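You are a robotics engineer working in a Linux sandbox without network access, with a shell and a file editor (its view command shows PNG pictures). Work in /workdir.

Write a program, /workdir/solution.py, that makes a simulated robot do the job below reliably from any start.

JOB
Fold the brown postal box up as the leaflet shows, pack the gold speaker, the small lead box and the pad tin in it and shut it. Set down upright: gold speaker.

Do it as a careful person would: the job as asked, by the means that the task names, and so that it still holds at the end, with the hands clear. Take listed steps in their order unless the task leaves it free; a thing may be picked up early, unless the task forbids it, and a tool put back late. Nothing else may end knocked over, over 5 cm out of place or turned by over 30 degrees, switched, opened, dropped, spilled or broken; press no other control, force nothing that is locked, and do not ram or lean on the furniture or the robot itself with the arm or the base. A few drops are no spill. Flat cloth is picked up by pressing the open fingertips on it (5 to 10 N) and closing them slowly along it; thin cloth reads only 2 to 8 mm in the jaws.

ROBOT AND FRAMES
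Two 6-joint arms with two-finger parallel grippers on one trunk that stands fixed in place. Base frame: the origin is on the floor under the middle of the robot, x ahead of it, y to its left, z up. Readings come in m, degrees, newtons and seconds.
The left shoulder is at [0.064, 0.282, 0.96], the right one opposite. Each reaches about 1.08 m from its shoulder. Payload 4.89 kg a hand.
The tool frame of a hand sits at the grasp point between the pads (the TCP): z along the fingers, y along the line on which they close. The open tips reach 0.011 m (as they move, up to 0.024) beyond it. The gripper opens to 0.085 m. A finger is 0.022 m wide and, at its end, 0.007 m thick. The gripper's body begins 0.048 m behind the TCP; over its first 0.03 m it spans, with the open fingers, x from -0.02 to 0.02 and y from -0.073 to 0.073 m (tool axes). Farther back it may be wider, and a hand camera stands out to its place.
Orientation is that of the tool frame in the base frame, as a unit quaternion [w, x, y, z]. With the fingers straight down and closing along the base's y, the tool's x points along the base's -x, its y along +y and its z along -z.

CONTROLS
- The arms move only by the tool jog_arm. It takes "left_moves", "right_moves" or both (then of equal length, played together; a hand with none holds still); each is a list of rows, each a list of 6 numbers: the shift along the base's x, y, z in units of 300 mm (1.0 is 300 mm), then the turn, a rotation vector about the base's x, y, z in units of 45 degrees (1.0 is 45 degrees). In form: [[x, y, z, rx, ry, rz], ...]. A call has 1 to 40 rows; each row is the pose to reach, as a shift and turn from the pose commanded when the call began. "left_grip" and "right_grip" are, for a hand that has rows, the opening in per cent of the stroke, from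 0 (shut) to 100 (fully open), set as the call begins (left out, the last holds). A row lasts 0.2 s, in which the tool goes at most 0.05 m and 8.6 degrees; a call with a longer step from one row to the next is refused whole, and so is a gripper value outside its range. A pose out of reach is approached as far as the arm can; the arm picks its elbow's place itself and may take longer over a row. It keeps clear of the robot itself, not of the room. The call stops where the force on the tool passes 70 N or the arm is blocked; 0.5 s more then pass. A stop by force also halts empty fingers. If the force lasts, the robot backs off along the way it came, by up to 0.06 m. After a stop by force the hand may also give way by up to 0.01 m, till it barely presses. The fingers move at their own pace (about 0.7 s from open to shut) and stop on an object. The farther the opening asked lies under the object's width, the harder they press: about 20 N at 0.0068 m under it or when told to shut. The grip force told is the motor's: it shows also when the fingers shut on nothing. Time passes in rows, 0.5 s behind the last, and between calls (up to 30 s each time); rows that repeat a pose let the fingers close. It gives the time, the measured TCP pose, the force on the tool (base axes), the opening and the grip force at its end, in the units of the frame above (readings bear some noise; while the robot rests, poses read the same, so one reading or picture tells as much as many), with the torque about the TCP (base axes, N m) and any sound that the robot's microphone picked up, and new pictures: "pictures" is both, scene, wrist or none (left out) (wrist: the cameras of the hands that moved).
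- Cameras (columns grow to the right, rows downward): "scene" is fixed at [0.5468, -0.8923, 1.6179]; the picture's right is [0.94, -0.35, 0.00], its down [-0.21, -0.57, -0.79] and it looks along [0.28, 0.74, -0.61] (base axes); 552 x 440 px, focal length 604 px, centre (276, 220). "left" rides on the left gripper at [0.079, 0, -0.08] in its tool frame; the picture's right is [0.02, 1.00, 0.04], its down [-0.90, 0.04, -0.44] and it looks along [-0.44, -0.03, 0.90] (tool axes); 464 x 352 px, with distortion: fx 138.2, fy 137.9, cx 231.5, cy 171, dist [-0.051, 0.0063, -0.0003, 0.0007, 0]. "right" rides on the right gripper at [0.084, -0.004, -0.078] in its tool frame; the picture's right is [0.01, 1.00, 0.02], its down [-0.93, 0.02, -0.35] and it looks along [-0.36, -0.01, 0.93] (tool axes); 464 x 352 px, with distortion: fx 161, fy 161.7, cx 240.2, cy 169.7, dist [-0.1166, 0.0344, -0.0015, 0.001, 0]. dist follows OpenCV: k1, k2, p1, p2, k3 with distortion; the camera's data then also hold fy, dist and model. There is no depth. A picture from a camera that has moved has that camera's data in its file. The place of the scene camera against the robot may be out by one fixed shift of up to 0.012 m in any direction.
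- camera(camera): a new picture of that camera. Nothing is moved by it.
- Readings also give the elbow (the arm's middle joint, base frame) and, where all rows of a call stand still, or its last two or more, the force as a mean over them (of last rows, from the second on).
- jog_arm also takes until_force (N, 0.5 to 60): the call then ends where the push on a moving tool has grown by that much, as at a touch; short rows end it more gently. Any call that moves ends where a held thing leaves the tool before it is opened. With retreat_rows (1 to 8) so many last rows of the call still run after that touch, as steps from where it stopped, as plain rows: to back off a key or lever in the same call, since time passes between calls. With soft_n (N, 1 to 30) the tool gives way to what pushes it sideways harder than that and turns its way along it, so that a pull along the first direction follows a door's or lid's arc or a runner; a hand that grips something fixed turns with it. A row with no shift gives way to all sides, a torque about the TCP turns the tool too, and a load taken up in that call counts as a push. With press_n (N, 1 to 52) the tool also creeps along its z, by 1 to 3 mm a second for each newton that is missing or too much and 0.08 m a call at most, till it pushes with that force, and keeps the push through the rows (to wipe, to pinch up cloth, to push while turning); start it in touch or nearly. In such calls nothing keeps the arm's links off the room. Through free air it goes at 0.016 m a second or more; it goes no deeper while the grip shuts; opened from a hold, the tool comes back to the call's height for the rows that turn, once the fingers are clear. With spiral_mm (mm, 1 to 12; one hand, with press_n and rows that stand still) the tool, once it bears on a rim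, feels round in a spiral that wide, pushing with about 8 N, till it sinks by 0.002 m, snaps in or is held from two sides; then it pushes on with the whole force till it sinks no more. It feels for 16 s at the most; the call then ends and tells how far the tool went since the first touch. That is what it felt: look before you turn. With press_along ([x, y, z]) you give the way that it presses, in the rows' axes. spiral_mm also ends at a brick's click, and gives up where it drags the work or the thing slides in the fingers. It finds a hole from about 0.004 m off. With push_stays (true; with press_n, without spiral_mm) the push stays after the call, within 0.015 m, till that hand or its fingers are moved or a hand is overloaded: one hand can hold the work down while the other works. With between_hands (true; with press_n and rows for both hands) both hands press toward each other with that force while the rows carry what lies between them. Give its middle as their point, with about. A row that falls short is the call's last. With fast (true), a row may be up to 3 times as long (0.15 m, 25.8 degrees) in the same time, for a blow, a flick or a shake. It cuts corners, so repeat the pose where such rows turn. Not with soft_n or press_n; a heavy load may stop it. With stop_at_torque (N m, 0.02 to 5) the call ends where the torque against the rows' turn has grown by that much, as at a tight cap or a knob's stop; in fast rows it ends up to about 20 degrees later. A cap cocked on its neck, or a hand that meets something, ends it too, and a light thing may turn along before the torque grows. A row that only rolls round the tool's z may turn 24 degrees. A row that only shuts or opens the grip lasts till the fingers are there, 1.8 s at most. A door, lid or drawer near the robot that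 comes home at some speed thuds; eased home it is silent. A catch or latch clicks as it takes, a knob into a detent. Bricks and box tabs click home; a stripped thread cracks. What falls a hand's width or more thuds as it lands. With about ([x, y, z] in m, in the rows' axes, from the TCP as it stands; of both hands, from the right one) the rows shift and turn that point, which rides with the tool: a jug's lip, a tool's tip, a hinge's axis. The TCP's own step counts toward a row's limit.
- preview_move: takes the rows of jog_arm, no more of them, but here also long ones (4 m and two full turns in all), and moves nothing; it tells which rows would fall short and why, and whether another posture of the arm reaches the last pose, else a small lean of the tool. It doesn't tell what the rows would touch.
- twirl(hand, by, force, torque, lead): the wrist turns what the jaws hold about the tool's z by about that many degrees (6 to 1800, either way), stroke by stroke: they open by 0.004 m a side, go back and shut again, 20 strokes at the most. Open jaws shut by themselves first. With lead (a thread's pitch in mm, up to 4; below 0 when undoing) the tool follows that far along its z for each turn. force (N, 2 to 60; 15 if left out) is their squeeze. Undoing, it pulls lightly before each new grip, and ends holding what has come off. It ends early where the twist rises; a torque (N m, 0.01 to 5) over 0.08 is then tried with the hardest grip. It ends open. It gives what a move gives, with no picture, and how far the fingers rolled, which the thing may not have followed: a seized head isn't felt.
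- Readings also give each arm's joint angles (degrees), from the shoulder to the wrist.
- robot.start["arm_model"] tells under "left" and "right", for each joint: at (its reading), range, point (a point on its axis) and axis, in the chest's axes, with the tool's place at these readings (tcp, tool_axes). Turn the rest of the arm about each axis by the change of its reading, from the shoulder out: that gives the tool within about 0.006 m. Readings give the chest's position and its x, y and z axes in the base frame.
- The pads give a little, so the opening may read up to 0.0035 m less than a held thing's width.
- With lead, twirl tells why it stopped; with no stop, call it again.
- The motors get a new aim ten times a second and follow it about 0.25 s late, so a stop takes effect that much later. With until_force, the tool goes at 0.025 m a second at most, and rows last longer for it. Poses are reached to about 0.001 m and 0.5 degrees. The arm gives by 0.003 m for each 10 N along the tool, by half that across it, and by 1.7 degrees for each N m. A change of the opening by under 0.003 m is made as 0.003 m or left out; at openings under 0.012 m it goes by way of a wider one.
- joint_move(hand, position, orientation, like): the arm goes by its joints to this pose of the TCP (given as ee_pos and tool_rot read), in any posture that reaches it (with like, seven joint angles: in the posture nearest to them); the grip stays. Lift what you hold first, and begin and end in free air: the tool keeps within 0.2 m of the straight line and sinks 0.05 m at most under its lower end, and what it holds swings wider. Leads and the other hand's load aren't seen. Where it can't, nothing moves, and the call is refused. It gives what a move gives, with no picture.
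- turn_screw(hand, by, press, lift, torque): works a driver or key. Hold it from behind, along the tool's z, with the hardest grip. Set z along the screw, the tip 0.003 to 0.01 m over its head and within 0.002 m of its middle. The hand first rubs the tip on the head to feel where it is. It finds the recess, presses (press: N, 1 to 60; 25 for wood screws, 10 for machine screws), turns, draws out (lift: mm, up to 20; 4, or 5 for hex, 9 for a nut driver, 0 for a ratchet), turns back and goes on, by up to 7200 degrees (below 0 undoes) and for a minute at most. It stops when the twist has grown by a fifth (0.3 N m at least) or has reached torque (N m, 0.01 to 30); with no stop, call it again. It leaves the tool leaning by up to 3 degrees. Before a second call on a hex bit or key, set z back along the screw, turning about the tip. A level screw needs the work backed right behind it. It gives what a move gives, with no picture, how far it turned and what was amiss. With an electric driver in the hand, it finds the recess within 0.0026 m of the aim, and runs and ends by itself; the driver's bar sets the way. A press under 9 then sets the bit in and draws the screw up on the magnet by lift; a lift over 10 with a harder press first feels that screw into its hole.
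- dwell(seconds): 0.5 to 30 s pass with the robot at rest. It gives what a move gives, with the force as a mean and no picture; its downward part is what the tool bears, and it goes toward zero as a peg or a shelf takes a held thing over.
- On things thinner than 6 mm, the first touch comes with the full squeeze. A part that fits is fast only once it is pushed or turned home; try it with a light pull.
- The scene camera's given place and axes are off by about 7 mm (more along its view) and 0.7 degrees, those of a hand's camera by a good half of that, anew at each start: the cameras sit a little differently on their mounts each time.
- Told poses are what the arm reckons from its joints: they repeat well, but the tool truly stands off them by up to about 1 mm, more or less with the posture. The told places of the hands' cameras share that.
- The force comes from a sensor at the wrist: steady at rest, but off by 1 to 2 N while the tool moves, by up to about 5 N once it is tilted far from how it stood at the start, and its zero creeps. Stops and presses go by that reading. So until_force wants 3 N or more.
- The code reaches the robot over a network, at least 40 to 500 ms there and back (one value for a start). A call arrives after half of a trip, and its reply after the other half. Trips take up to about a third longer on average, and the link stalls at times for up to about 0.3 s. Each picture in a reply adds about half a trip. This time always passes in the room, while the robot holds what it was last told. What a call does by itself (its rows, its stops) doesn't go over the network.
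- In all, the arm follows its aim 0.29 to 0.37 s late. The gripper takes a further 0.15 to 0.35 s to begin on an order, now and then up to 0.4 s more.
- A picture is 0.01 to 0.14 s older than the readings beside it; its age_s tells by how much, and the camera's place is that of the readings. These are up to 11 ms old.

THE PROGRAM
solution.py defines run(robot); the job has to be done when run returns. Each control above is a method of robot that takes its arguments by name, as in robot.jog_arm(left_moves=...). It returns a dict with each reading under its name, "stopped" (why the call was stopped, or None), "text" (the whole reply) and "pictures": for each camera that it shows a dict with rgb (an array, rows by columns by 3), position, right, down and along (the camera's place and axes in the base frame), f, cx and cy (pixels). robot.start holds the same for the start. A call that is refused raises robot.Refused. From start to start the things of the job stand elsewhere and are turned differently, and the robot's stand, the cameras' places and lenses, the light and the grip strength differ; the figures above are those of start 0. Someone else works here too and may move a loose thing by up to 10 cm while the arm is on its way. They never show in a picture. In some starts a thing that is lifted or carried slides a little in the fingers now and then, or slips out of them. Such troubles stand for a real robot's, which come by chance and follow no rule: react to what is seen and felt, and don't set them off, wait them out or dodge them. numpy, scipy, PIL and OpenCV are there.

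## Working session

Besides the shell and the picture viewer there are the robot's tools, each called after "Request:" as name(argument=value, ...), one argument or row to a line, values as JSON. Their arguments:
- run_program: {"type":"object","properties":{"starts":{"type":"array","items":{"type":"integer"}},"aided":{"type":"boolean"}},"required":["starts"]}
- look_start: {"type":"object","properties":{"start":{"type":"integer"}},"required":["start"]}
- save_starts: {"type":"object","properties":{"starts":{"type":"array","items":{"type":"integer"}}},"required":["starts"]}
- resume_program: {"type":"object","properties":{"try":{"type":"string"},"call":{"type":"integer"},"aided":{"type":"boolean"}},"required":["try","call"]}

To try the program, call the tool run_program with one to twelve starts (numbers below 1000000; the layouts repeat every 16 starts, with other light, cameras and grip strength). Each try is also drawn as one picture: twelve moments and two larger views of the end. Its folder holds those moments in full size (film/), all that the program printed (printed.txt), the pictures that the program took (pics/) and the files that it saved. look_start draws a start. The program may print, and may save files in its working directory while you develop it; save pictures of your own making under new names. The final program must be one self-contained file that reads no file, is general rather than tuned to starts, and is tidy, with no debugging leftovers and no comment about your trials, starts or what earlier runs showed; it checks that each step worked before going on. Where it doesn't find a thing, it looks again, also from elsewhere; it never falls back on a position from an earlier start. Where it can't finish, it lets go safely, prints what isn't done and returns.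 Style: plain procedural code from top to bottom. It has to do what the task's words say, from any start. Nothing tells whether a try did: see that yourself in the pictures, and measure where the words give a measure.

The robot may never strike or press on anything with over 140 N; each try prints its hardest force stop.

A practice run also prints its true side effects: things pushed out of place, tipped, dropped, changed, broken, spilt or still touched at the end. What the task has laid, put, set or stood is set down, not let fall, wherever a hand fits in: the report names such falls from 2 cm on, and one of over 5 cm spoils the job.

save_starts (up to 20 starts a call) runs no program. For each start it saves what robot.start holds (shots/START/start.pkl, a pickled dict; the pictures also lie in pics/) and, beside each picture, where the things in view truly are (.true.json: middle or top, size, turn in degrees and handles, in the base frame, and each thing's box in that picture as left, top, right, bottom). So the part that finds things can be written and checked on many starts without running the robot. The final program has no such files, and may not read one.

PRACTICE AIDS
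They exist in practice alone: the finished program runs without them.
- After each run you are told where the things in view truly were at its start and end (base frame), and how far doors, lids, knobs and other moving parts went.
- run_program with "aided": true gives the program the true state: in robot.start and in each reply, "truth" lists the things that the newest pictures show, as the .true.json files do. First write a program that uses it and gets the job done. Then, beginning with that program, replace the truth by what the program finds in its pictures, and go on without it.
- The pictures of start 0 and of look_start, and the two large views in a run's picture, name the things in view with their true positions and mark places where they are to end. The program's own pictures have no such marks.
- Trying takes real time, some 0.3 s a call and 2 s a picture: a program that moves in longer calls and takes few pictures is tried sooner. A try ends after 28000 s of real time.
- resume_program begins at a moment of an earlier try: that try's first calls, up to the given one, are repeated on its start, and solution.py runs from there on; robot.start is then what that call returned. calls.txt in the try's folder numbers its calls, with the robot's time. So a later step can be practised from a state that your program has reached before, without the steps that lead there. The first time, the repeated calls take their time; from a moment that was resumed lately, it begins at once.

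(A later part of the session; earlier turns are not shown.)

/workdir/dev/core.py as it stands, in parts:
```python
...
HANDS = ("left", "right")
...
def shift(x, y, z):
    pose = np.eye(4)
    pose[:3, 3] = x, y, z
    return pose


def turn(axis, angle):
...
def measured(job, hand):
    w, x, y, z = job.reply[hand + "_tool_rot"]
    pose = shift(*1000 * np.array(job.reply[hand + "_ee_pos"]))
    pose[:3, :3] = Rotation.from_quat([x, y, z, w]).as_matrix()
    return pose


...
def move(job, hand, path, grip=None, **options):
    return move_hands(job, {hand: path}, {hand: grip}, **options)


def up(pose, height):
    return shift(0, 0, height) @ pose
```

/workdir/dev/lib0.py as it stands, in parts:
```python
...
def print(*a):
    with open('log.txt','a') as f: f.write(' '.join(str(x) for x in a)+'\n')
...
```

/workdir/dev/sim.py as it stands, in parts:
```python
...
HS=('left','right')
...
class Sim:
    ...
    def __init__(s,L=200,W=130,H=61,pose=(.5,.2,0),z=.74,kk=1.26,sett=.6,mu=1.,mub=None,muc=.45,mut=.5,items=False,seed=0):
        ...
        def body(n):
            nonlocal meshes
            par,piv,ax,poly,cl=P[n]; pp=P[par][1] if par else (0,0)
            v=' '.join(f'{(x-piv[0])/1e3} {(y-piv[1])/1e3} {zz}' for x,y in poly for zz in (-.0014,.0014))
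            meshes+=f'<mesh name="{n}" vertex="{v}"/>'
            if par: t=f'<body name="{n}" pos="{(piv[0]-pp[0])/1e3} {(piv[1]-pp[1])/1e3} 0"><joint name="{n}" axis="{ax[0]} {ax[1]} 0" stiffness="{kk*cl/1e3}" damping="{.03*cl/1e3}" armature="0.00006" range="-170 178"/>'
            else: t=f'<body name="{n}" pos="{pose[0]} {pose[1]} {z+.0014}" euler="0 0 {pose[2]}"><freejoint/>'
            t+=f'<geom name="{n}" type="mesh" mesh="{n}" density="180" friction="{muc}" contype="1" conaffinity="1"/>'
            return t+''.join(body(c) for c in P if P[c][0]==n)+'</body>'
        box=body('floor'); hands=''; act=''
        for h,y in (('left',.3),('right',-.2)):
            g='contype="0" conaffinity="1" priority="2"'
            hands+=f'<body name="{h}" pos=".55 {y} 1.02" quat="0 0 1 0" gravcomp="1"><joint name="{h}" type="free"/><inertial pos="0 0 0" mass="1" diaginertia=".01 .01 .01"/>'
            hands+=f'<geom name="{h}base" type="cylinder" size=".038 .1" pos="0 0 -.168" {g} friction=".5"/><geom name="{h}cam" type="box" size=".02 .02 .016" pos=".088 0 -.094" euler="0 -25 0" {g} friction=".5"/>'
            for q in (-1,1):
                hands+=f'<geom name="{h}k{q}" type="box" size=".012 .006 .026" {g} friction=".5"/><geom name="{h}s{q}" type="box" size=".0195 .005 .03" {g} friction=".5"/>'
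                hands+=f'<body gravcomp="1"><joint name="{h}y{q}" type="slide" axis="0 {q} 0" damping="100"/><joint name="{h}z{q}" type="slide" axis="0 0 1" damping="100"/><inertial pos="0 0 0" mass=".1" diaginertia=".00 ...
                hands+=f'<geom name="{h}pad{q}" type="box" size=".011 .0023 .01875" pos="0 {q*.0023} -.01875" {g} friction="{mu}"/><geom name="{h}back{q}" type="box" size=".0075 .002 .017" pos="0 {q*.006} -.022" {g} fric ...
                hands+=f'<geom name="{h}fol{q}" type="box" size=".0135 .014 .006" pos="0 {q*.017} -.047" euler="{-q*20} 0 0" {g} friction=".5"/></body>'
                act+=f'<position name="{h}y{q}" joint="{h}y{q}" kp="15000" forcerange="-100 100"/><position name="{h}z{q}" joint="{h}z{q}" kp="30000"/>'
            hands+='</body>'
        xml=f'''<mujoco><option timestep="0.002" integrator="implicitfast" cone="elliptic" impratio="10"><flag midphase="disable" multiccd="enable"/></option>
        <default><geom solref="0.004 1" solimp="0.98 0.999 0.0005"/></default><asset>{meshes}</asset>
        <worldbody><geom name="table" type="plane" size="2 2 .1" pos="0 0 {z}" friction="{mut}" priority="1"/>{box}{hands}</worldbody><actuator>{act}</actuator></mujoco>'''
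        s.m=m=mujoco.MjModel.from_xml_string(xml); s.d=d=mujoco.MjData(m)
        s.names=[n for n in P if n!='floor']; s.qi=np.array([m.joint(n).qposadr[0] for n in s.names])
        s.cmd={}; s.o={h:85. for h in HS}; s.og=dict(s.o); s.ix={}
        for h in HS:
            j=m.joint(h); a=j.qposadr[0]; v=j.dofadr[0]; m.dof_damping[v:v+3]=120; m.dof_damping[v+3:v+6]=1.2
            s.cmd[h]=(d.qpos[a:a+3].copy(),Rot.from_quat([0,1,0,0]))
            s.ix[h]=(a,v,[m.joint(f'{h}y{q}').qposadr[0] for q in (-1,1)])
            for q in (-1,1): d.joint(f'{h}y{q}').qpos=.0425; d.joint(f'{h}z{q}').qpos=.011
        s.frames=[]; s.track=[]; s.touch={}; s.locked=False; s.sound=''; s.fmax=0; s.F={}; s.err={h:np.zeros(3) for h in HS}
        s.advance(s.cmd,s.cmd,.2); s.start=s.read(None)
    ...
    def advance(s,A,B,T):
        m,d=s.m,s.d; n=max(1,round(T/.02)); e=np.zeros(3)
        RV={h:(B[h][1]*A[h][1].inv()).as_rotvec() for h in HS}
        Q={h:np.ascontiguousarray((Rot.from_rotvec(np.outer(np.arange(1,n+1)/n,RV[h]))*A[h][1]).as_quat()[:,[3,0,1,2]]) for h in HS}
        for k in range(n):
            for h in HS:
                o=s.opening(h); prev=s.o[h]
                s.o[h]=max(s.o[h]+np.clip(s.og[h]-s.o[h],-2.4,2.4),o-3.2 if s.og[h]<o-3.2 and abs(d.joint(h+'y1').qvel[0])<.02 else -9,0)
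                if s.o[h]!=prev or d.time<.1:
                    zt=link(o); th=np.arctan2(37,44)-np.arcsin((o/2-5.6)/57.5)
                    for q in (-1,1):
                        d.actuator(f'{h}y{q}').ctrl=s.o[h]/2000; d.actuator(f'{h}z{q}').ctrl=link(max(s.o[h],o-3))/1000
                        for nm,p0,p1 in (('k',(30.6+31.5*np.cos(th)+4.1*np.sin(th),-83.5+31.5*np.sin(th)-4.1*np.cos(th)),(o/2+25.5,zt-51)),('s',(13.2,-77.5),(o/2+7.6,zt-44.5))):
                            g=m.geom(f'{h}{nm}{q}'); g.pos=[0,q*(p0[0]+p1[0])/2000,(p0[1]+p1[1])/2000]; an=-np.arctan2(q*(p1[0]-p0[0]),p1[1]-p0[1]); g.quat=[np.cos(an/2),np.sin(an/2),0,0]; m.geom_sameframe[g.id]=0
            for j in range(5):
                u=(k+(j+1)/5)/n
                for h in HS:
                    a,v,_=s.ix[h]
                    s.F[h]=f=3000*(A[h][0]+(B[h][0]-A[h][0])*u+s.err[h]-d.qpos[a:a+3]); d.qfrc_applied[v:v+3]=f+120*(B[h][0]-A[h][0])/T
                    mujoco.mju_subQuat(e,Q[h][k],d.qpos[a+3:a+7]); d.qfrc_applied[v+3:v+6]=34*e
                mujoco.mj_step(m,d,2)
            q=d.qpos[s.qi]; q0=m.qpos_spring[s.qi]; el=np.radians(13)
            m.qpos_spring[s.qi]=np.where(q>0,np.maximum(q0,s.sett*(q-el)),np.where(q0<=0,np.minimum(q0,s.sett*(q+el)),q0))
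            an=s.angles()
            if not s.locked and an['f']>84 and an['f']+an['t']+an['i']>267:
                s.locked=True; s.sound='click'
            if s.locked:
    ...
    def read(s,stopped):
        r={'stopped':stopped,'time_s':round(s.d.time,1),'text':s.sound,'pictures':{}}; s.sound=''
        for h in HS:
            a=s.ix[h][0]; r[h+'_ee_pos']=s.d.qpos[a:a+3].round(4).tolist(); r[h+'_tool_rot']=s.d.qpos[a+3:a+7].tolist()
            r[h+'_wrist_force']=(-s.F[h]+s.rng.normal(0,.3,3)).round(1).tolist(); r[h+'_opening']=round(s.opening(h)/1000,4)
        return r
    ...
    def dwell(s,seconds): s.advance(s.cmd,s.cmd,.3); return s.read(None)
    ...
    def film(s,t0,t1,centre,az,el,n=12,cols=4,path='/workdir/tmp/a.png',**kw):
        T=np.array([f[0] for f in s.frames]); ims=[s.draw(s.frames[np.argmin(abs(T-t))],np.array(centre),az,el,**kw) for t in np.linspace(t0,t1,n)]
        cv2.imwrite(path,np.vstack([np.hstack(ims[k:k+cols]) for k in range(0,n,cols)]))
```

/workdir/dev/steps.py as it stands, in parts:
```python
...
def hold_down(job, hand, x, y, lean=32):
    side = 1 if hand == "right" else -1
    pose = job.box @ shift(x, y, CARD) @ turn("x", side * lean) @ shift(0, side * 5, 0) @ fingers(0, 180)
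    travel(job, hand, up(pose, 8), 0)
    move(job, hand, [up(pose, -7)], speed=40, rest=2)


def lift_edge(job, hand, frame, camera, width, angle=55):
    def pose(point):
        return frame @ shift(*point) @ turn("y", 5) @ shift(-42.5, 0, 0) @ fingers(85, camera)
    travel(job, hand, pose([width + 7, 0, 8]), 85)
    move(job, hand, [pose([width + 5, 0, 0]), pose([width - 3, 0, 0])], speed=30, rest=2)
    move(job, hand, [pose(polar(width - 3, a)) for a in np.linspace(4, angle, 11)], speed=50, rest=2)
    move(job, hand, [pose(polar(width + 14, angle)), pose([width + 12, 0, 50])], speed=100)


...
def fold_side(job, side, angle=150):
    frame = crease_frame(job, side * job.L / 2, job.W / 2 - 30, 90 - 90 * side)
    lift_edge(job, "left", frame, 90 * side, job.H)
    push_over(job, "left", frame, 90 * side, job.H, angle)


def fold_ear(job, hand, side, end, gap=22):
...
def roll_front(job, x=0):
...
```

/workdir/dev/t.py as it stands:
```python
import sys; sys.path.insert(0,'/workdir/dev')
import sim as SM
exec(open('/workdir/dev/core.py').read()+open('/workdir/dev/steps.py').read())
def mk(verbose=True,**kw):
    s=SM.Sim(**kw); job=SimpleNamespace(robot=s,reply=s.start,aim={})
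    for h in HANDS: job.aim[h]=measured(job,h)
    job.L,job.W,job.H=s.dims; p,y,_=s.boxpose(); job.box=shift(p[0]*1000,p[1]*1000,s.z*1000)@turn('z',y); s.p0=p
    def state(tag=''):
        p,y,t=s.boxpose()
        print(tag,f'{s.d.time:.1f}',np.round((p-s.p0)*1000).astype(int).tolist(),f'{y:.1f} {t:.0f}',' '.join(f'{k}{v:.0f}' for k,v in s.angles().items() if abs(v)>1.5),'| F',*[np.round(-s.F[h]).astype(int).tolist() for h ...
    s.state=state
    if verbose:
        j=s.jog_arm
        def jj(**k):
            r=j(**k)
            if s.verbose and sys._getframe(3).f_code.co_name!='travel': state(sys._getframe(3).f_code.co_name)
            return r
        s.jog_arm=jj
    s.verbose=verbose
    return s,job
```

View /workdir/shots/13/pics/000_scene.png

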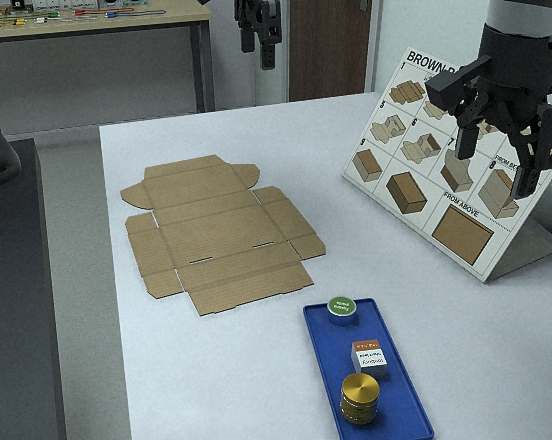

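```bash
cd /workdir && python3 - <<'E'
import re
s=open('dev/sim.py').read()
s=s.replace('impratio="10"','impratio="30" noslip_iterations="2"')
s=s.replace("s.F[h]=f=3000*(A[h][0]+(B[h][0]-A[h][0])*u+s.err[h]-d.qpos[a:a+3]);","dv=A[h][0]+(B[h][0]-A[h][0])*u+s.err[h]-d.qpos[a:a+3]; s.F[h]=f=5000*dv-2400*ZZ[h]*(ZZ[h]@dv);")
s=s.replace("        for k in range(n):\n            for h in HS:\n                o=s.opening","        ZZ={h:B[h][1].as_matrix()[:,2] for h in HS}\n        for k in range(n):\n            for h in HS:\n                o=s.opening")
open('dev/sim.py','w').write(s)
s=open('dev/steps.py').read()
s=s.replace("up(pose, -7)","up(pose, -10)").replace("width - 3,","width - 2,")
open('dev/steps.py','w').write(s)
E
cat > tmp/t1.py <<'E'
exec(open('/workdir/dev/t.py').read())
s,job=mk()
hold_down(job,'right',0,-job.W/2+20)
fold_side(job,-1); t=s.d.time
s.film(t-16,t,(.42,.2,.8),90,5,n=12,scale=1300)
E
time python3 tmp/t1.py
```

```text
hold_down 4.9 [0, 0, 0] 0.0 0  | F [0, 0, 0] [0, 3, 24] 
lift_edge 10.0 [2, -1, 0] -0.1 0  | F [-1, 0, 1] [0, 3, 25] 
lift_edge 12.9 [2, -1, 0] -0.1 0  | F [0, 0, 0] [0, 3, 25] 
lift_edge 13.8 [2, -1, 0] -0.1 0  | F [0, 0, 0] [0, 3, 24] 
push_over 15.3 [2, -1, 0] -0.1 0  | F [0, 0, 0] [0, 3, 25] 
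push_over 20.2 [2, -1, 0] -0.1 0  | F [0, 0, 0] [0, 3, 24] 
push_over 21.7 [2, -1, 0] -0.1 0  | F [0, 0, 0] [0, 3, 24] 
real	0m5.518s
user	0m5.375s
sys	0m0.157s
```

```bash
cd /workdir && python3 - <<'E'
s=open('dev/sim.py').read()
s=s.replace('<freejoint/>','<joint type="free" name="boxj"/>')
s=s.replace("s.names=[n for","v=m.joint('boxj').dofadr[0]; m.dof_armature[v:v+3]=.3; m.dof_armature[v+3:v+6]=.001; mujoco.mj_setConst(m,d)\n        s.names=[n for")
s=s.replace('armature="0.00006"','armature="0.0002"').replace('solref="0.004 1"','solref="0.006 1"')
open('dev/sim.py','w').write(s)
E
time python3 tmp/t1.py
```

```text
hold_down 4.9 [0, -7, 0] 0.0 0  | F [0, 0, 0] [0, -1, 24] 
lift_edge 10.0 [0, -46, 0] 0.0 0  | F [0, 0, 1] [0, 0, 22] 
lift_edge 12.9 [0, -68, 0] -0.0 0  | F [0, 0, 0] [0, -1, 22] 
lift_edge 13.8 [0, -75, 0] -0.0 0  | F [0, 0, 0] [0, -1, 22] 
push_over 15.3 [0, -86, 0] -0.0 0  | F [0, 0, 0] [0, -1, 24] 
push_over 20.2 [-1, -124, 0] 0.1 0  | F [0, 0, 0] [0, -1, 24] 
push_over 21.7 [-1, -136, 0] 0.0 0  | F [0, 0, 0] [0, -1, 24] 
real	0m6.237s
user	0m6.128s
sys	0m0.113s
```

```bash
cd /workdir && cat > tmp/t2.py <<'E'
exec(open('/workdir/dev/t.py').read())
import mujoco
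s,job=mk()
hold_down(job,'right',0,-job.W/2+20)
f=np.zeros(6)
for k in range(4):
    mujoco.mj_step(s.m,s.d)
    out=[]
    for i,c in enumerate(s.d.contact):
        mujoco.mj_contactForce(s.m,s.d,i,f)
        if f[0]>.3: out.append((s.m.geom(c.geom[0]).name,s.m.geom(c.geom[1]).name,round(c.dist*1000,2),f[:3].round(1).tolist(),c.frame[:3].round(2).tolist(),c.friction[0]))
    print(out, s.d.qvel[:3].round(4))
E
python3 tmp/t2.py
```

```text
hold_down 4.9 [0, -7, 0] 0.0 0  | F [0, 0, 0] [0, -1, 24] 
[('table', 'floor', -0.01, [1.5, 0.7, 0.0], [0.0, 0.0, 1.0], np.float64(0.5)), ('table', 'floor', -0.0, [0.5, 0.2, -0.0], [0.0, 0.0, 1.0], np.float64(0.5)), ('table', 'floor', -0.01, [1.5, 0.7, 0.0], [0.0, 0.0, 1.0], np.float64(0.5)), ('table', 'f', -0.01, [0.5, 0.3, 0.0], [0.0, 0.0, 1.0], np.float64(0.5)), ('table', 'b', -0.0, [0.6, 0.3, -0.0], [0.0, 0.0, 1.0], np.float64(0.5)), ('table', 'b', -0.0, [0.6, 0.3, -0.0], [0.0, 0.0, 1.0], np.float64(0.5)), ('table', 'ns', -0.01, [0.4, 0.2, 0.0], [0.0, 0.0, 1.0], np.float64(0.5)), ('table', 'rs', -0.01, [0.4, 0.2, -0.0], [0.0, 0.0, 1.0], np.float64(0.5)), ('rightpad-1', 'floor', -1.05, [2.6, -2.6, 0.0], [0.0, 0.0, -1.0], np.float64(1.0)), ('rightpad-1', 'floor', -1.05, [2.6, -2.6, 0.0], [0.0, 0.0, -1.0], np.float64(1.0))] [ 0.     -0.0202  0.0106]
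[('rightpad-1', 'floor', -1.27, [2.3, -2.3, 0.0], [0.0, 0.0, -1.0], np.float64(1.0)), ('rightpad-1', 'floor', -1.27, [2.5, -2.4, 0.0], [0.0, 0.0, -1.0], np.float64(1.0))] [ 0.     -0.0445 -0.02  ]
[('table', 'floor', -0.06, [1.7, 0.9, 0.0], [0.0, 0.0, 1.0], np.float64(0.5)), ('table', 'floor', -0.06, [1.6, 0.8, 0.0], [0.0, 0.0, 1.0], np.float64(0.5)), ('table', 'ns', -0.06, [2.5, 1.2, 0.0], [0.0, 0.0, 1.0], np.float64(0.5)), ('table', 'nfe', -0.06, [1.6, 0.8, 0.0], [0.0, 0.0, 1.0], np.float64(0.5)), ('table', 'rs', -0.06, [2.5, 1.2, 0.0], [0.0, 0.0, 1.0], np.float64(0.5)), ('table', 'rfe', -0.06, [1.6, 0.8, 0.0], [0.0, 0.0, 1.0], np.float64(0.5)), ('rightpad-1', 'floor', -1.37, [4.9, -2.0, 0.0], [0.0, 0.0, -1.0], np.float64(1.0)), ('rightpad-1', 'floor', -1.37, [4.8, -2.0, 0.0], [0.0, 0.0, -1.0], np.float64(1.0))] [ 0.     -0.0343 -0.0115]
[('table', 'floor', -0.06, [4.2, 2.1, 0.2], [0.0, 0.0, 1.0], np.float64(0.5)), ('table', 'floor', -0.03, [2.1, 1.0, -0.1], [0.0, 0.0, 1.0], np.float64(0.5)), ('table', 'floor', -0.06, [3.4, 1.7, 0.3], [0.0, 0.0, 1.0], np.float64(0.5)), ('table', 'f', -0.06, [1.4, 0.7, 0.1], [0.0, 0.0, 1.0], np.float64(0.5)), ('table', 'b', -0.03, [1.5, -0.2, -0.3], [0.0, 0.0, 1.0], np.float64(0.5)), ('table', 'ns', -0.06, [1.2, 0.5, 0.3], [0.0, 0.0, 1.0], np.float64(0.5)), ('table', 'nfe', -0.06, [0.7, 0.3, 0.2], [0.0, 0.0, 1.0], np.float64(0.5)), ('table', 'nbe', -0.03, [0.5, 0.2, 0.1], [0.0, 0.0, 1.0], np.float64(0.5)), ('table', 'rs', -0.06, [0.9, 0.4, -0.2], [0.0, 0.0, 1.0], np.float64(0.5)), ('table', 'rfe', -0.06, [0.6, 0.2, -0.2], [0.0, 0.0, 1.0], np.float64(0.5)), ('table', 'rbe', -0.03, [0.4, 0.1, -0.2], [0.0, 0.0, 1.0], np.float64(0.5)), ('rightpad-1', 'floor', -1.44, [7.7, -1.5, 0.0], [0.0, 0.0, -1.0], np.float64(1.0)), ('rightpad-1', 'floor',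 -1.44, [7.5, -1.5, 0.0], [0.0, 0.0, -1.0], np.float64(1.0))] [ 0.     -0.0114 -0.0016]
```

```bash
cd /workdir && python3 - <<'E'
s=open('dev/sim.py').read()
s=s.replace("""            t+=f'<geom name="{n}" type="mesh" mesh="{n}" density""","""            lo,hi=np.min(poly,0),np.max(poly,0); c=((lo+hi)/2-piv)/1e3; hs=(hi-lo)/2e3
            shape=f'type="box" pos="{c[0]} {c[1]} 0" size="{hs[0]} {hs[1]} .0014"' if len(poly)==4 and n!='fl' else f'type="mesh" mesh="{n}"'
            t+=f'<geom name="{n}" {shape} density""")
s=s.replace('impratio="30" noslip_iterations="2"','impratio="20"').replace('solimp="0.98 0.999 0.0005"','solimp="0.95 0.99 0.0005"')
open('dev/sim.py','w').write(s)
E
time python3 tmp/t1.py
```

```text
hold_down 4.9 [0, -6, 0] 0.0 0  | F [0, 0, 0] [0, -2, 23] 
lift_edge 10.0 [1, -37, 0] -0.9 0  | F [0, 0, 1] [0, -2, 23] 
lift_edge 12.9 [1, -55, 0] -0.4 0  | F [0, 0, 0] [0, -2, 23] 
lift_edge 13.8 [1, -61, 0] -0.2 0  | F [0, 0, 0] [0, -2, 24] 
push_over 15.3 [1, -70, 0] 0.0 0  | F [0, 0, 0] [0, -2, 23] 
push_over 20.2 [1, -101, 0] 0.1 0  | F [0, 0, 0] [0, -2, 24] 
push_over 21.7 [1, -111, 0] 0.1 0  | F [0, 0, 0] [0, -2, 23] 
real	0m6.144s
user	0m6.195s
sys	0m0.106s
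```

```bash
cd /workdir && cat > tmp/t2.py <<'E'
exec(open('/workdir/dev/t.py').read())
import mujoco
for mode in ('base','pyr','imp1','mass','euler'):
    s,job=mk(verbose=False)
    if mode=='pyr': s.m.opt.cone=0; s.m.opt.impratio=1
    if mode=='imp1': s.m.opt.impratio=3
    if mode=='mass':
        for h in HANDS:
            for q in (-1,1):
                for c in 'yz': s.m.dof_armature[s.m.joint(f'{h}{c}{q}').dofadr[0]]=2
        mujoco.mj_setConst(s.m,mujoco.MjData(s.m))
    if mode=='euler': s.m.geom_solref[:,0]=.012
    hold_down(job,'right',0,-job.W/2+20); [s.dwell(1) for k in range(5)]; s.state(mode)
E
python3 tmp/t2.py
```

```text
base 6.4 [0, -15, 0] -0.0 0  | F [0, 0, 0] [0, -2, 22] 
pyr 6.4 [0, -14, 0] -0.0 0  | F [0, 0, 0] [0, -2, 23] 
imp1 6.4 [0, -15, 0] 0.0 0  | F [0, 0, 0] [0, -2, 22] 
mass 6.4 [0, 0, 0] 0.0 0  | F [0, 0, 0] [0, 4, 26] 
euler 6.4 [0, 0, 0] -0.0 0  | F [0, 0, 0] [0, 4, 25] 
```

```bash
cd /workdir && sed -i 's/damping="100"/damping="100" armature="1.5"/g; s/solref="0.006 1"/solref="0.007 1"/' dev/sim.py && time python3 tmp/t1.py
```

```text
hold_down 4.9 [0, 0, 0] 0.0 0  | F [0, 0, 0] [0, 5, 26] 
lift_edge 10.0 [0, 0, 0] -0.0 0  | F [-7, 0, 0] [0, 3, 25] 
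lift_edge 12.9 [0, 0, 0] -0.0 0 ns55 | F [-5, 0, 5] [0, 3, 25] 
lift_edge 13.8 [0, 0, 0] -0.0 0 ns25 | F [0, 0, 0] [0, 3, 25] 
push_over 15.3 [0, 0, 0] -0.0 0 ns25 | F [0, 0, 0] [0, 2, 25] 
push_over 20.2 [0, 0, 0] -0.0 0 ns142 nfe-53 nbe-31 | F [-8, 0, 10] [0, 2, 25] b~nbe f~nfe nbe~floor nfe~floor
push_over 21.7 [0, 0, 0] -0.0 0 ns82 nfe-24 nbe-12 | F [0, 0, 0] [0, 2, 25] nbe~floor nfe~floor
real	0m3.310s
user	0m3.437s
sys	0m0.067s
```

View /workdir/tmp/a.png

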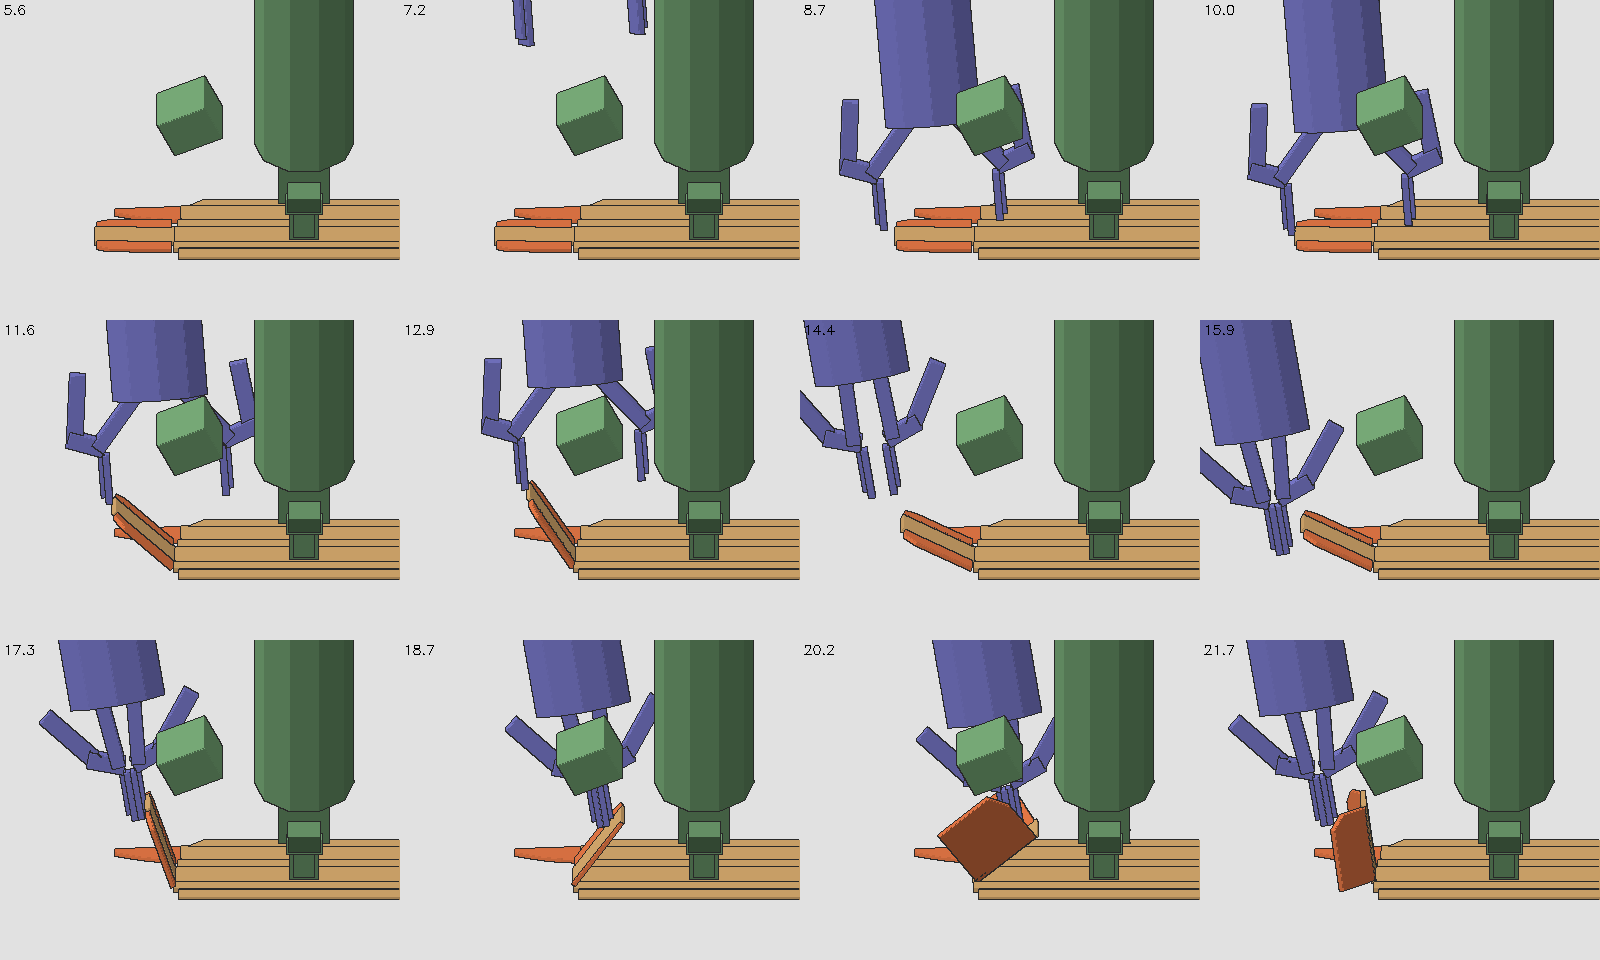

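```bash
cd /workdir && cat > tmp/t1.py <<'E'
exec(open('/workdir/dev/t.py').read())
s,job=mk(); s.verbose=0
hold_down(job,'right',0,-job.W/2+20)
fold_side(job,-1); fold_side(job,1); s.verbose=1
fold_ear(job,'left',1,1); s.verbose=0; fold_ear(job,'left',-1,1)
hold_down(job,'left',0,job.W/2-15,38)
fold_ear(job,'right',1,-1); fold_ear(job,'right',-1,-1); s.verbose=1
roll_front(job); t=s.d.time
s.film(t-11,t,(.5,.13,.82),10,15,n=12,scale=1000,size=(320,260))
E
time python3 tmp/t1.py
```

```text
fold_ear 42.4 [0, 0, 0] 0.0 0 ns82 nfe-24 nbe-12 rs89 rfe-25 rbe117 | F [0, 2, 0] [0, 0, 25] b~nbe b~rbe f~nfe f~rfe nbe~floor nfe~floor rbe~floor rfe~floor
fold_ear 44.3 [0, 0, 0] -0.0 0 ns82 nfe-24 nbe-12 rs89 rfe-25 rbe147 | F [0, 3, -1] [0, 0, 25] 
fold_ear 45.4 [0, 0, 0] -0.0 0 ns82 nfe-24 nbe-12 rs82 rfe-25 rbe80 | F [0, 0, 0] [0, 0, 25] 
lift_edge 82.7 [0, 0, 0] 0.0 0 f2 t-2 i-3 ns78 nfe81 nbe80 rs78 rfe81 rbe80 | F [0, -1, 26] [0, -7, 0] b~rbe
lift_edge 85.6 [0, 0, 0] 0.0 0 t22 i34 ns78 nfe81 nbe80 rs78 rfe81 rbe80 | F [0, 0, 26] [0, -6, 6] 
lift_edge 86.5 [0, 0, 0] 0.0 0 t5 i12 ns78 nfe81 nbe80 rs78 rfe81 rbe80 | F [0, 0, 26] [0, 0, 0] 
roll_front 87.6 [0, 0, 0] 0.0 0 t5 i12 ns78 nfe81 nbe80 rs78 rfe81 rbe80 | F [0, 0, 26] [0, 0, 0] 
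roll_front 91.7 [0, 0, 0] 0.0 0 f57 t48 i40 ns78 nfe81 nbe80 rs78 rfe81 rbe80 | F [0, 0, 26] [0, -2, 2] 
roll_front 93.0 [0, 0, 0] 0.0 0 f76 t49 i43 ns77 nfe96 nbe80 rs79 rfe88 rbe80 | F [0, 0, 26] [0, -1, 5] f~nfe f~rfe i~nfe i~rfe
roll_front 94.1 [0, 0, 0] 0.0 0 f92 t45 i51 ns82 nfe97 nbe80 rs82 rfe97 rbe80 | F [0, 0, 26] [0, -12, 9] f~nfe f~rfe i~nfe i~rfe t~nfe t~rfe
roll_front 95.0 [0, 1, 0] 0.0 0 f91 t37 i92 ns83 nfe93 nbe80 rs83 rfe93 rbe80 | F [0, 1, 25] [0, -1, 17] f~nfe f~rfe i~nfe i~rfe t~nfe t~rfe
roll_front 95.9 [0, 1, 0] 0.0 0 f89 t42 i111 ns84 nfe89 nbe80 rs84 rfe89 rbe80 | F [0, 1, 25] [0, 0, 25] f~nfe f~rfe i~nfe i~rfe t~nfe t~rfe
roll_front 97.6 [0, 1, 0] 0.0 0 f90 t90 i90 ns89 nfe89 nbe80 rs89 rfe89 rbe80 | F [0, 1, 25] [0, 3, 18] b~nbe b~rbe f~nfe f~rfe i~nfe i~rfe nfe~floor rfe~floor t~nfe t~rfe
real	0m11.370s
user	0m11.481s
sys	0m0.080s
```

View /workdir/tmp/a.png

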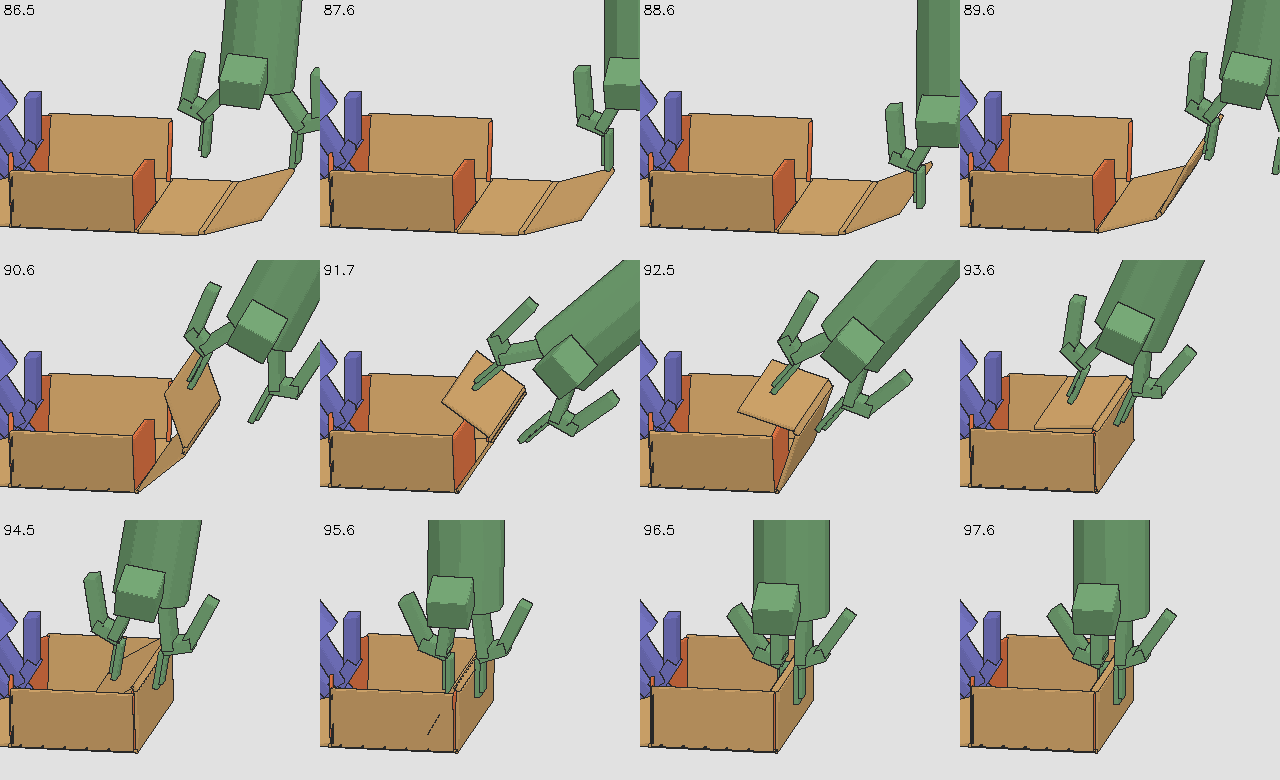

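```bash
cd /workdir && cat > dev/aid.py <<'E'


# ---- dev harness ----
import sys as _sys
_H = [61, 63, 59.5, 58.5, 64.5, 63.5, 59.5, 62.5, 60, 58.5, 59, 58, 59.5, 61, 59, 63.5]
_SHORT = {'front wall': 'f', 'wall top': 't', 'inner wall': 'i', 'back wall': 'b', 'lid': 'l', 'left side': 'ns', 'right side': 'rs', 'left front ear': 'nfe', 'left back ear': 'nbe',
          'right front ear': 'rfe', 'right back ear': 'rbe', 'left lid wing': 'nw', 'right lid wing': 'rw'}
def log(*a):
    with open('log.txt', 'a') as f: f.write(' '.join(str(x) for x in a) + '\n')
class Spy:
    def __init__(s, robot):
        s.r = robot; s.start = robot.start; s.Refused = robot.Refused; s.n = 0; s.T = {}; s.note(robot.start); s.job = None
    def note(s, r):
        t = r.get('truth') or []
        d = {x['name'].replace('brown postal box', '').strip() or 'box': x for x in t}
        s.T.update(d); return d
    def __getattr__(s, name):
        def call(**k):
            f = _sys._getframe(1); names = []
            while f and f.f_code.co_name != 'run': names.append(f.f_code.co_name); f = f.f_back
            names = [n for n in names if n not in ('move', 'move_hands')]
            try: r = getattr(s.r, name)(**k)
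            except s.Refused as e:
                log('REFUSED', name, names[:2], e); raise
            s.n += 1; out = [s.n, (names or ['run'])[0], r.get('time_s')]
            if name != 'camera' and 'left_ee_pos' in r:
                for h in HANDS:
                    F = np.round(r[h + '_wrist_force']).astype(int).tolist()
                    if h + '_moves' in k or np.abs(F).max() > 2:
                        e = 1000 * np.array(r[h + '_ee_pos']) - s.job.aim[h][:3, 3] if s.job else np.zeros(3)
                        out += [h[0].upper() if h + '_moves' in k else h[0], str(F).replace(' ', '') if np.abs(F).max() > 1 else '', 'e' + str(np.round(e).astype(int).tolist()).replace(' ', '') if np.abs(e).max() > 1.5 and h + '_moves' in k else '', f"o{r[h + '_opening'] * 1000:.1f}" if h + '_grip' in k else '']
                out += [l[:160] for l in r['text'].split('\n') if l.strip() and not l.startswith(('left_', 'right_', 'chest', 'time_s', 'left joints', 'right joints'))]
            if r.get('pictures'):
                d = s.note(r); b = d.get('box')
                if b: out += ['box', b['centre'], b['yaw'], b['tilt']]
                out += [f"{_SHORT.get(n, n)}{v['now']:.0f}" for n, v in d.items() if abs(v.get('now', 0)) > 1.5]
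            log(*[o for o in out if o != '']); return r
        return call
def peek(job, cam='left'):
    return job.robot.camera(camera=cam)
def aided_job(robot, layout):
    s = Spy(robot); job = SimpleNamespace(robot=s, reply=robot.start, aim={}); s.job = job
    for h in HANDS: job.aim[h] = measured(job, h)
    b = s.T['box']; job.L, job.W, job.H = b['size'][0] * 1000, b['size'][1] * 1000, _H[layout]
    job.box = shift(b['centre'][0] * 1000, b['centre'][1] * 1000, (b['centre'][2] * 1000 - 1.5 + sum(b['foot_top_z']) * 1000 - 3) / 3) @ turn('z', b['yaw'])
    log(job.box[:3, 3], b)
    return job
E
cat > dev/e2.py <<'E'
def run(robot):
    job=aided_job(robot,13)
    hold_down(job,'right',0,-job.W/2+20)
    fold_side(job,-1); peek(job); fold_side(job,1); peek(job)
    fold_ear(job,'left',1,1); peek(job); fold_ear(job,'left',-1,1); peek(job)
    hold_down(job,'left',0,job.W/2-15,38)
    fold_ear(job,'right',1,-1); fold_ear(job,'right',-1,-1); peek(job,'right')
    roll_front(job); peek(job,'right'); peek(job,'scene')
    move(job,'right',[job.aim['right']],30,rest=3)
    move(job,'right',[up(job.aim['right'],120)]); peek(job,'right')
E
cat dev/core.py dev/steps.py dev/aid.py dev/e2.py > solution.py; python3 -c "import solution"
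```

```text
(no output)
```

Request:
run_program(
  starts=[13],
  aided=true,
)

```text
start 13: the program ran to its end; ended at 137 s after 64 calls; force stops 0; side effects: post box is still touched; picture: runs/009_start13/film.png
truly, at the start (base frame, m): brown postal box middle [0.471, 0.124, 0.735], turned 1.0 degrees; gold speaker middle [0.519, -0.324, 0.762], turned 175.0 degrees; brown postal box inside top [0.471, 0.126, 0.737], turned 1.0 degrees; small lead box middle [0.567, -0.264, 0.752], turned 167.0 degrees; pad tin middle [0.578, -0.16, 0.749], turned 141.0 degrees; spray bottle middle [0.705, -0.524, 0.869], turned -171.0 degrees; order tray middle [0.559, -0.258, 0.739], turned 168.0 degrees; brown postal box right side middle [0.607, 0.126, 0.735], turned to -0.0 degrees (shut 90.0, open 0.0); brown postal box right front ear middle [0.608, 0.028, 0.735], turned to -0.0 degrees (shut 90.0, open 0.0); brown postal box front wall middle [0.473, 0.024, 0.735], turned to -0.0 degrees (shut 90.0, open 0.0); brown postal box right back ear middle [0.605, 0.222, 0.735], turned to 0.0 degrees (shut 90.0, open 0.0); brown postal box back wall middle [0.47, 0.225, 0.735], turned to -0.0 degrees (shut 90.0, open 0.0); brown postal box wall top middle [0.473, -0.01, 0.735], turned to 0.0 degrees (shut 90.0, open 0.0); brown postal box inner wall middle [0.474, -0.043, 0.735], turned to 0.0 degrees (shut 90.0, open 0.0); brown postal box left side middle [0.336, 0.122, 0.735], turned to -0.0 degrees (shut 90.0, open 0.0); brown postal box right lid wing middle [0.591, 0.325, 0.735], turned to 0.0 degrees (shut 90.0, open 0.0)
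truly, at the end (base frame, m): brown postal box middle [0.473, 0.125, 0.735], turned 1.0 degrees; gold speaker middle [0.519, -0.324, 0.762], turned 175.0 degrees; brown postal box inside top [0.473, 0.127, 0.737], turned 1.0 degrees; small lead box middle [0.567, -0.264, 0.752], turned 167.0 degrees; pad tin middle [0.578, -0.16, 0.749], turned 141.0 degrees; brown postal box back wall middle [0.472, 0.225, 0.735], turned to 0.2 degrees (shut 90.0, open 0.0); brown postal box right back ear middle [0.585, 0.223, 0.765], turned to -1.2 degrees (shut 90.0, open 0.0); brown postal box right side middle [0.586, 0.127, 0.765], turned to 76.3 degrees (shut 90.0, open 0.0); brown postal box lid middle [0.47, 0.32, 0.735], turned to -0.2 degrees (shut 90.0, open 0.0); brown postal box left back ear middle [0.337, 0.219, 0.736], turned to 1.0 degrees (shut 90.0, open 0.0); brown postal box left side middle [0.338, 0.123, 0.735], turned to 0.0 degrees (shut 90.0, open 0.0); brown postal box front wall middle [0.475, 0.025, 0.735], turned to 0.5 degrees (shut 90.0, open 0.0); brown postal box wall top middle [0.476, -0.009, 0.737], turned to 16.0 degrees (shut 90.0, open 0.0); brown postal box right front ear middle [0.587, 0.029, 0.765], turned to 0.5 degrees (shut 90.0, open 0.0); brown postal box inner wall middle [0.476, -0.041, 0.747], turned to 0.7 degrees (shut 90.0, open 0.0); brown postal box left lid wing middle [0.348, 0.321, 0.735], turned to 0.0 degrees (shut 90.0, open 0.0)
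truly, parts that move: brown postal box right side turns from 90 (shut) to 0 (open) degrees: -0 at the start, -0 to 142.6 on the way, 76.3 at the end; brown postal box right front ear turns from 90 (shut) to 0 (open) degrees: -0 at the start, -16.5 to 0.6 on the way, 0.5 at the end; brown postal box front wall turns from 90 (shut) to 0 (open) degrees: -0 at the start, -0 to 0.8 on the way, 0.5 at the end; brown postal box right back ear turns from 90 (shut) to 0 (open) degrees: 0 at the start, -16.5 to 0.7 on the way, -1.2 at the end; brown postal box back wall turns from 90 (shut) to 0 (open) degrees: -0 at the start, -0 to 0.2 on the way, 0.2 at the end; brown postal box wall top turns from 90 (shut) to 0 (open) degrees: 0 at the start, 0 to 39.1 on the way, 16 at the end; brown postal box inner wall turns from 90 (shut) to 0 (open) degrees: 0 at the start, -0.3 to 14.9 on the way, 0.7 at the end; brown postal box left side turns from 90 (shut) to 0 (open) degrees: -0 at the start, -0 to 0.5 on the way, 0 at the end
```

```bash
cd /workdir && cat $(ls -d runs/*|tail -1)/log.txt
```

```text
[471.         124.         733.83333333] {'name': 'brown postal box', 'centre': [0.471, 0.124, 0.735], 'size': [0.209, 0.139, 0.003], 'yaw': 1.0, 'tilt': 0, 'foot_top_z': [0.734, 0.737]}
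1 travel 1.6 R
2 travel 5.4 R [-2,-2,-2] o0.0
3 hold_down 7.3 R [-5,-3,16] e[0,0,8]
4 travel 8.3 L r [-5,-3,15]
5 travel 11.9 L o85.3 r [-5,-3,16]
6 lift_edge 13.9 L [-3,0,0] r [-4,-3,15]
7 lift_edge 17.4 L r [-4,-3,15]
8 lift_edge 18.9 L r [-4,-3,15]
9 push_over 20.9 L o0.0 r [-4,-3,15]
10 push_over 26.3 L r [-4,-3,15]
11 push_over 28.4 L r [-4,-3,16]
12 peek None box [0.472, 0.125, 0.735] 1.0 0
13 travel 30.9 L r [-4,-3,16]
14 travel 33.7 L o85.3 r [-4,-2,15]
15 lift_edge 35.8 L [6,0,1] e[3,0,0] r [-4,-3,15]
16 lift_edge 39.2 L [5,0,2] e[2,0,1] r [-4,-2,15]
17 lift_edge 40.9 L r [-4,-2,15]
18 push_over 42.9 L o0.0 r [-4,-2,16]
19 push_over 48.4 L [7,1,7] e[3,0,3] r [-4,-2,15]
20 push_over 51.3 L r [-4,-2,15]
21 peek None box [0.471, 0.125, 0.735] 1.0 0 rs75 rbe-3 rfe-3
22 travel 52.9 L r [-4,-3,15]
23 travel 54.5 L o50.5 r [-5,-3,16]
24 fold_ear 57.7 L [1,1,2] r [-4,-2,15]
25 fold_ear 60.2 L o22.5 r [-4,-2,16]
26 fold_ear 61.9 L [-1,-3,4] e[0,-1,2] o45.5 r [-3,-2,15]
27 peek None box [0.471, 0.125, 0.735] 1.0 0 rfe-3 rs129
28 travel 63.4 L r [-3,-3,15]
29 travel 66.0 L o50.5 r [-4,-2,16]
30 fold_ear 69.3 L r [-3,-2,15]
31 fold_ear 71.8 L o22.5 r [-3,-2,15]
32 fold_ear 73.4 L o45.2 r [-3,-2,15]
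33 peek None box [0.471, 0.125, 0.735] 1.0 0 rfe-3 rs76
34 travel 75.0 L r [-2,-3,15]
35 travel 78.9 L o0.0 r [-4,-2,16]
36 hold_down 80.8 L [-8,-1,26] e[-1,0,9] r [-2,-1,14]
37 travel 83.1 l [-8,-1,27] R [-2,-2,-3]
38 travel 86.8 l [-7,-1,27] R o50.0
39 fold_ear 90.0 l [-6,-1,27] R [2,-2,3]
40 fold_ear 92.5 l [-5,-1,26] R [2,-1,0] o22.0
41 fold_ear 94.1 l [-5,-1,26] R [-2,3,4] e[0,1,2] o45.2
42 travel 95.3 l [-5,-1,26] R
43 travel 97.9 l [-5,-2,26] R o50.0
44 fold_ear 101.2 l [-4,-1,26] R
45 fold_ear 103.6 l [-3,-1,26] R o22.0
46 fold_ear 105.2 l [-3,-1,26] R o44.7
47 peek None box [0.473, 0.125, 0.735] 1.0 0 rs76
48 travel 106.8 l [-3,0,26] R
49 travel 110.5 l [-4,-2,26] R o84.8
50 lift_edge 112.5 l [-3,-1,25] R [2,-6,2] e[1,-2,0]
51 lift_edge 115.9 l [-3,1,25] R [1,-8,3] e[0,-2,1]
52 lift_edge 117.3 l [-3,1,26] R
53 roll_front 118.9 l [-3,0,25] R o64.8
54 roll_front 123.8 l [-2,0,26] R [-2,-2,-3]
55 roll_front 125.6 l [-2,-1,25] R [-2,-2,-3] o54.0
56 roll_front 127.3 l [-2,0,25] R [0,-2,-2] o46.0
57 roll_front 128.7 l [-2,-1,25] R o38.0
58 roll_front 130.2 l [-2,0,25] R o24.0
59 roll_front 132.4 l [-2,0,25] R o0.0
60 peek None box [0.473, 0.125, 0.735] 1.0 0 t16 rs76
61 peek None box [0.473, 0.125, 0.735] 1.0 0 t16 rs76
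62 run 135.3 l [-2,0,25] R o30.0
63 run 137.0 l [-1,0,25] R
64 peek None box [0.473, 0.125, 0.735] 1.0 0 rs76 t16
```

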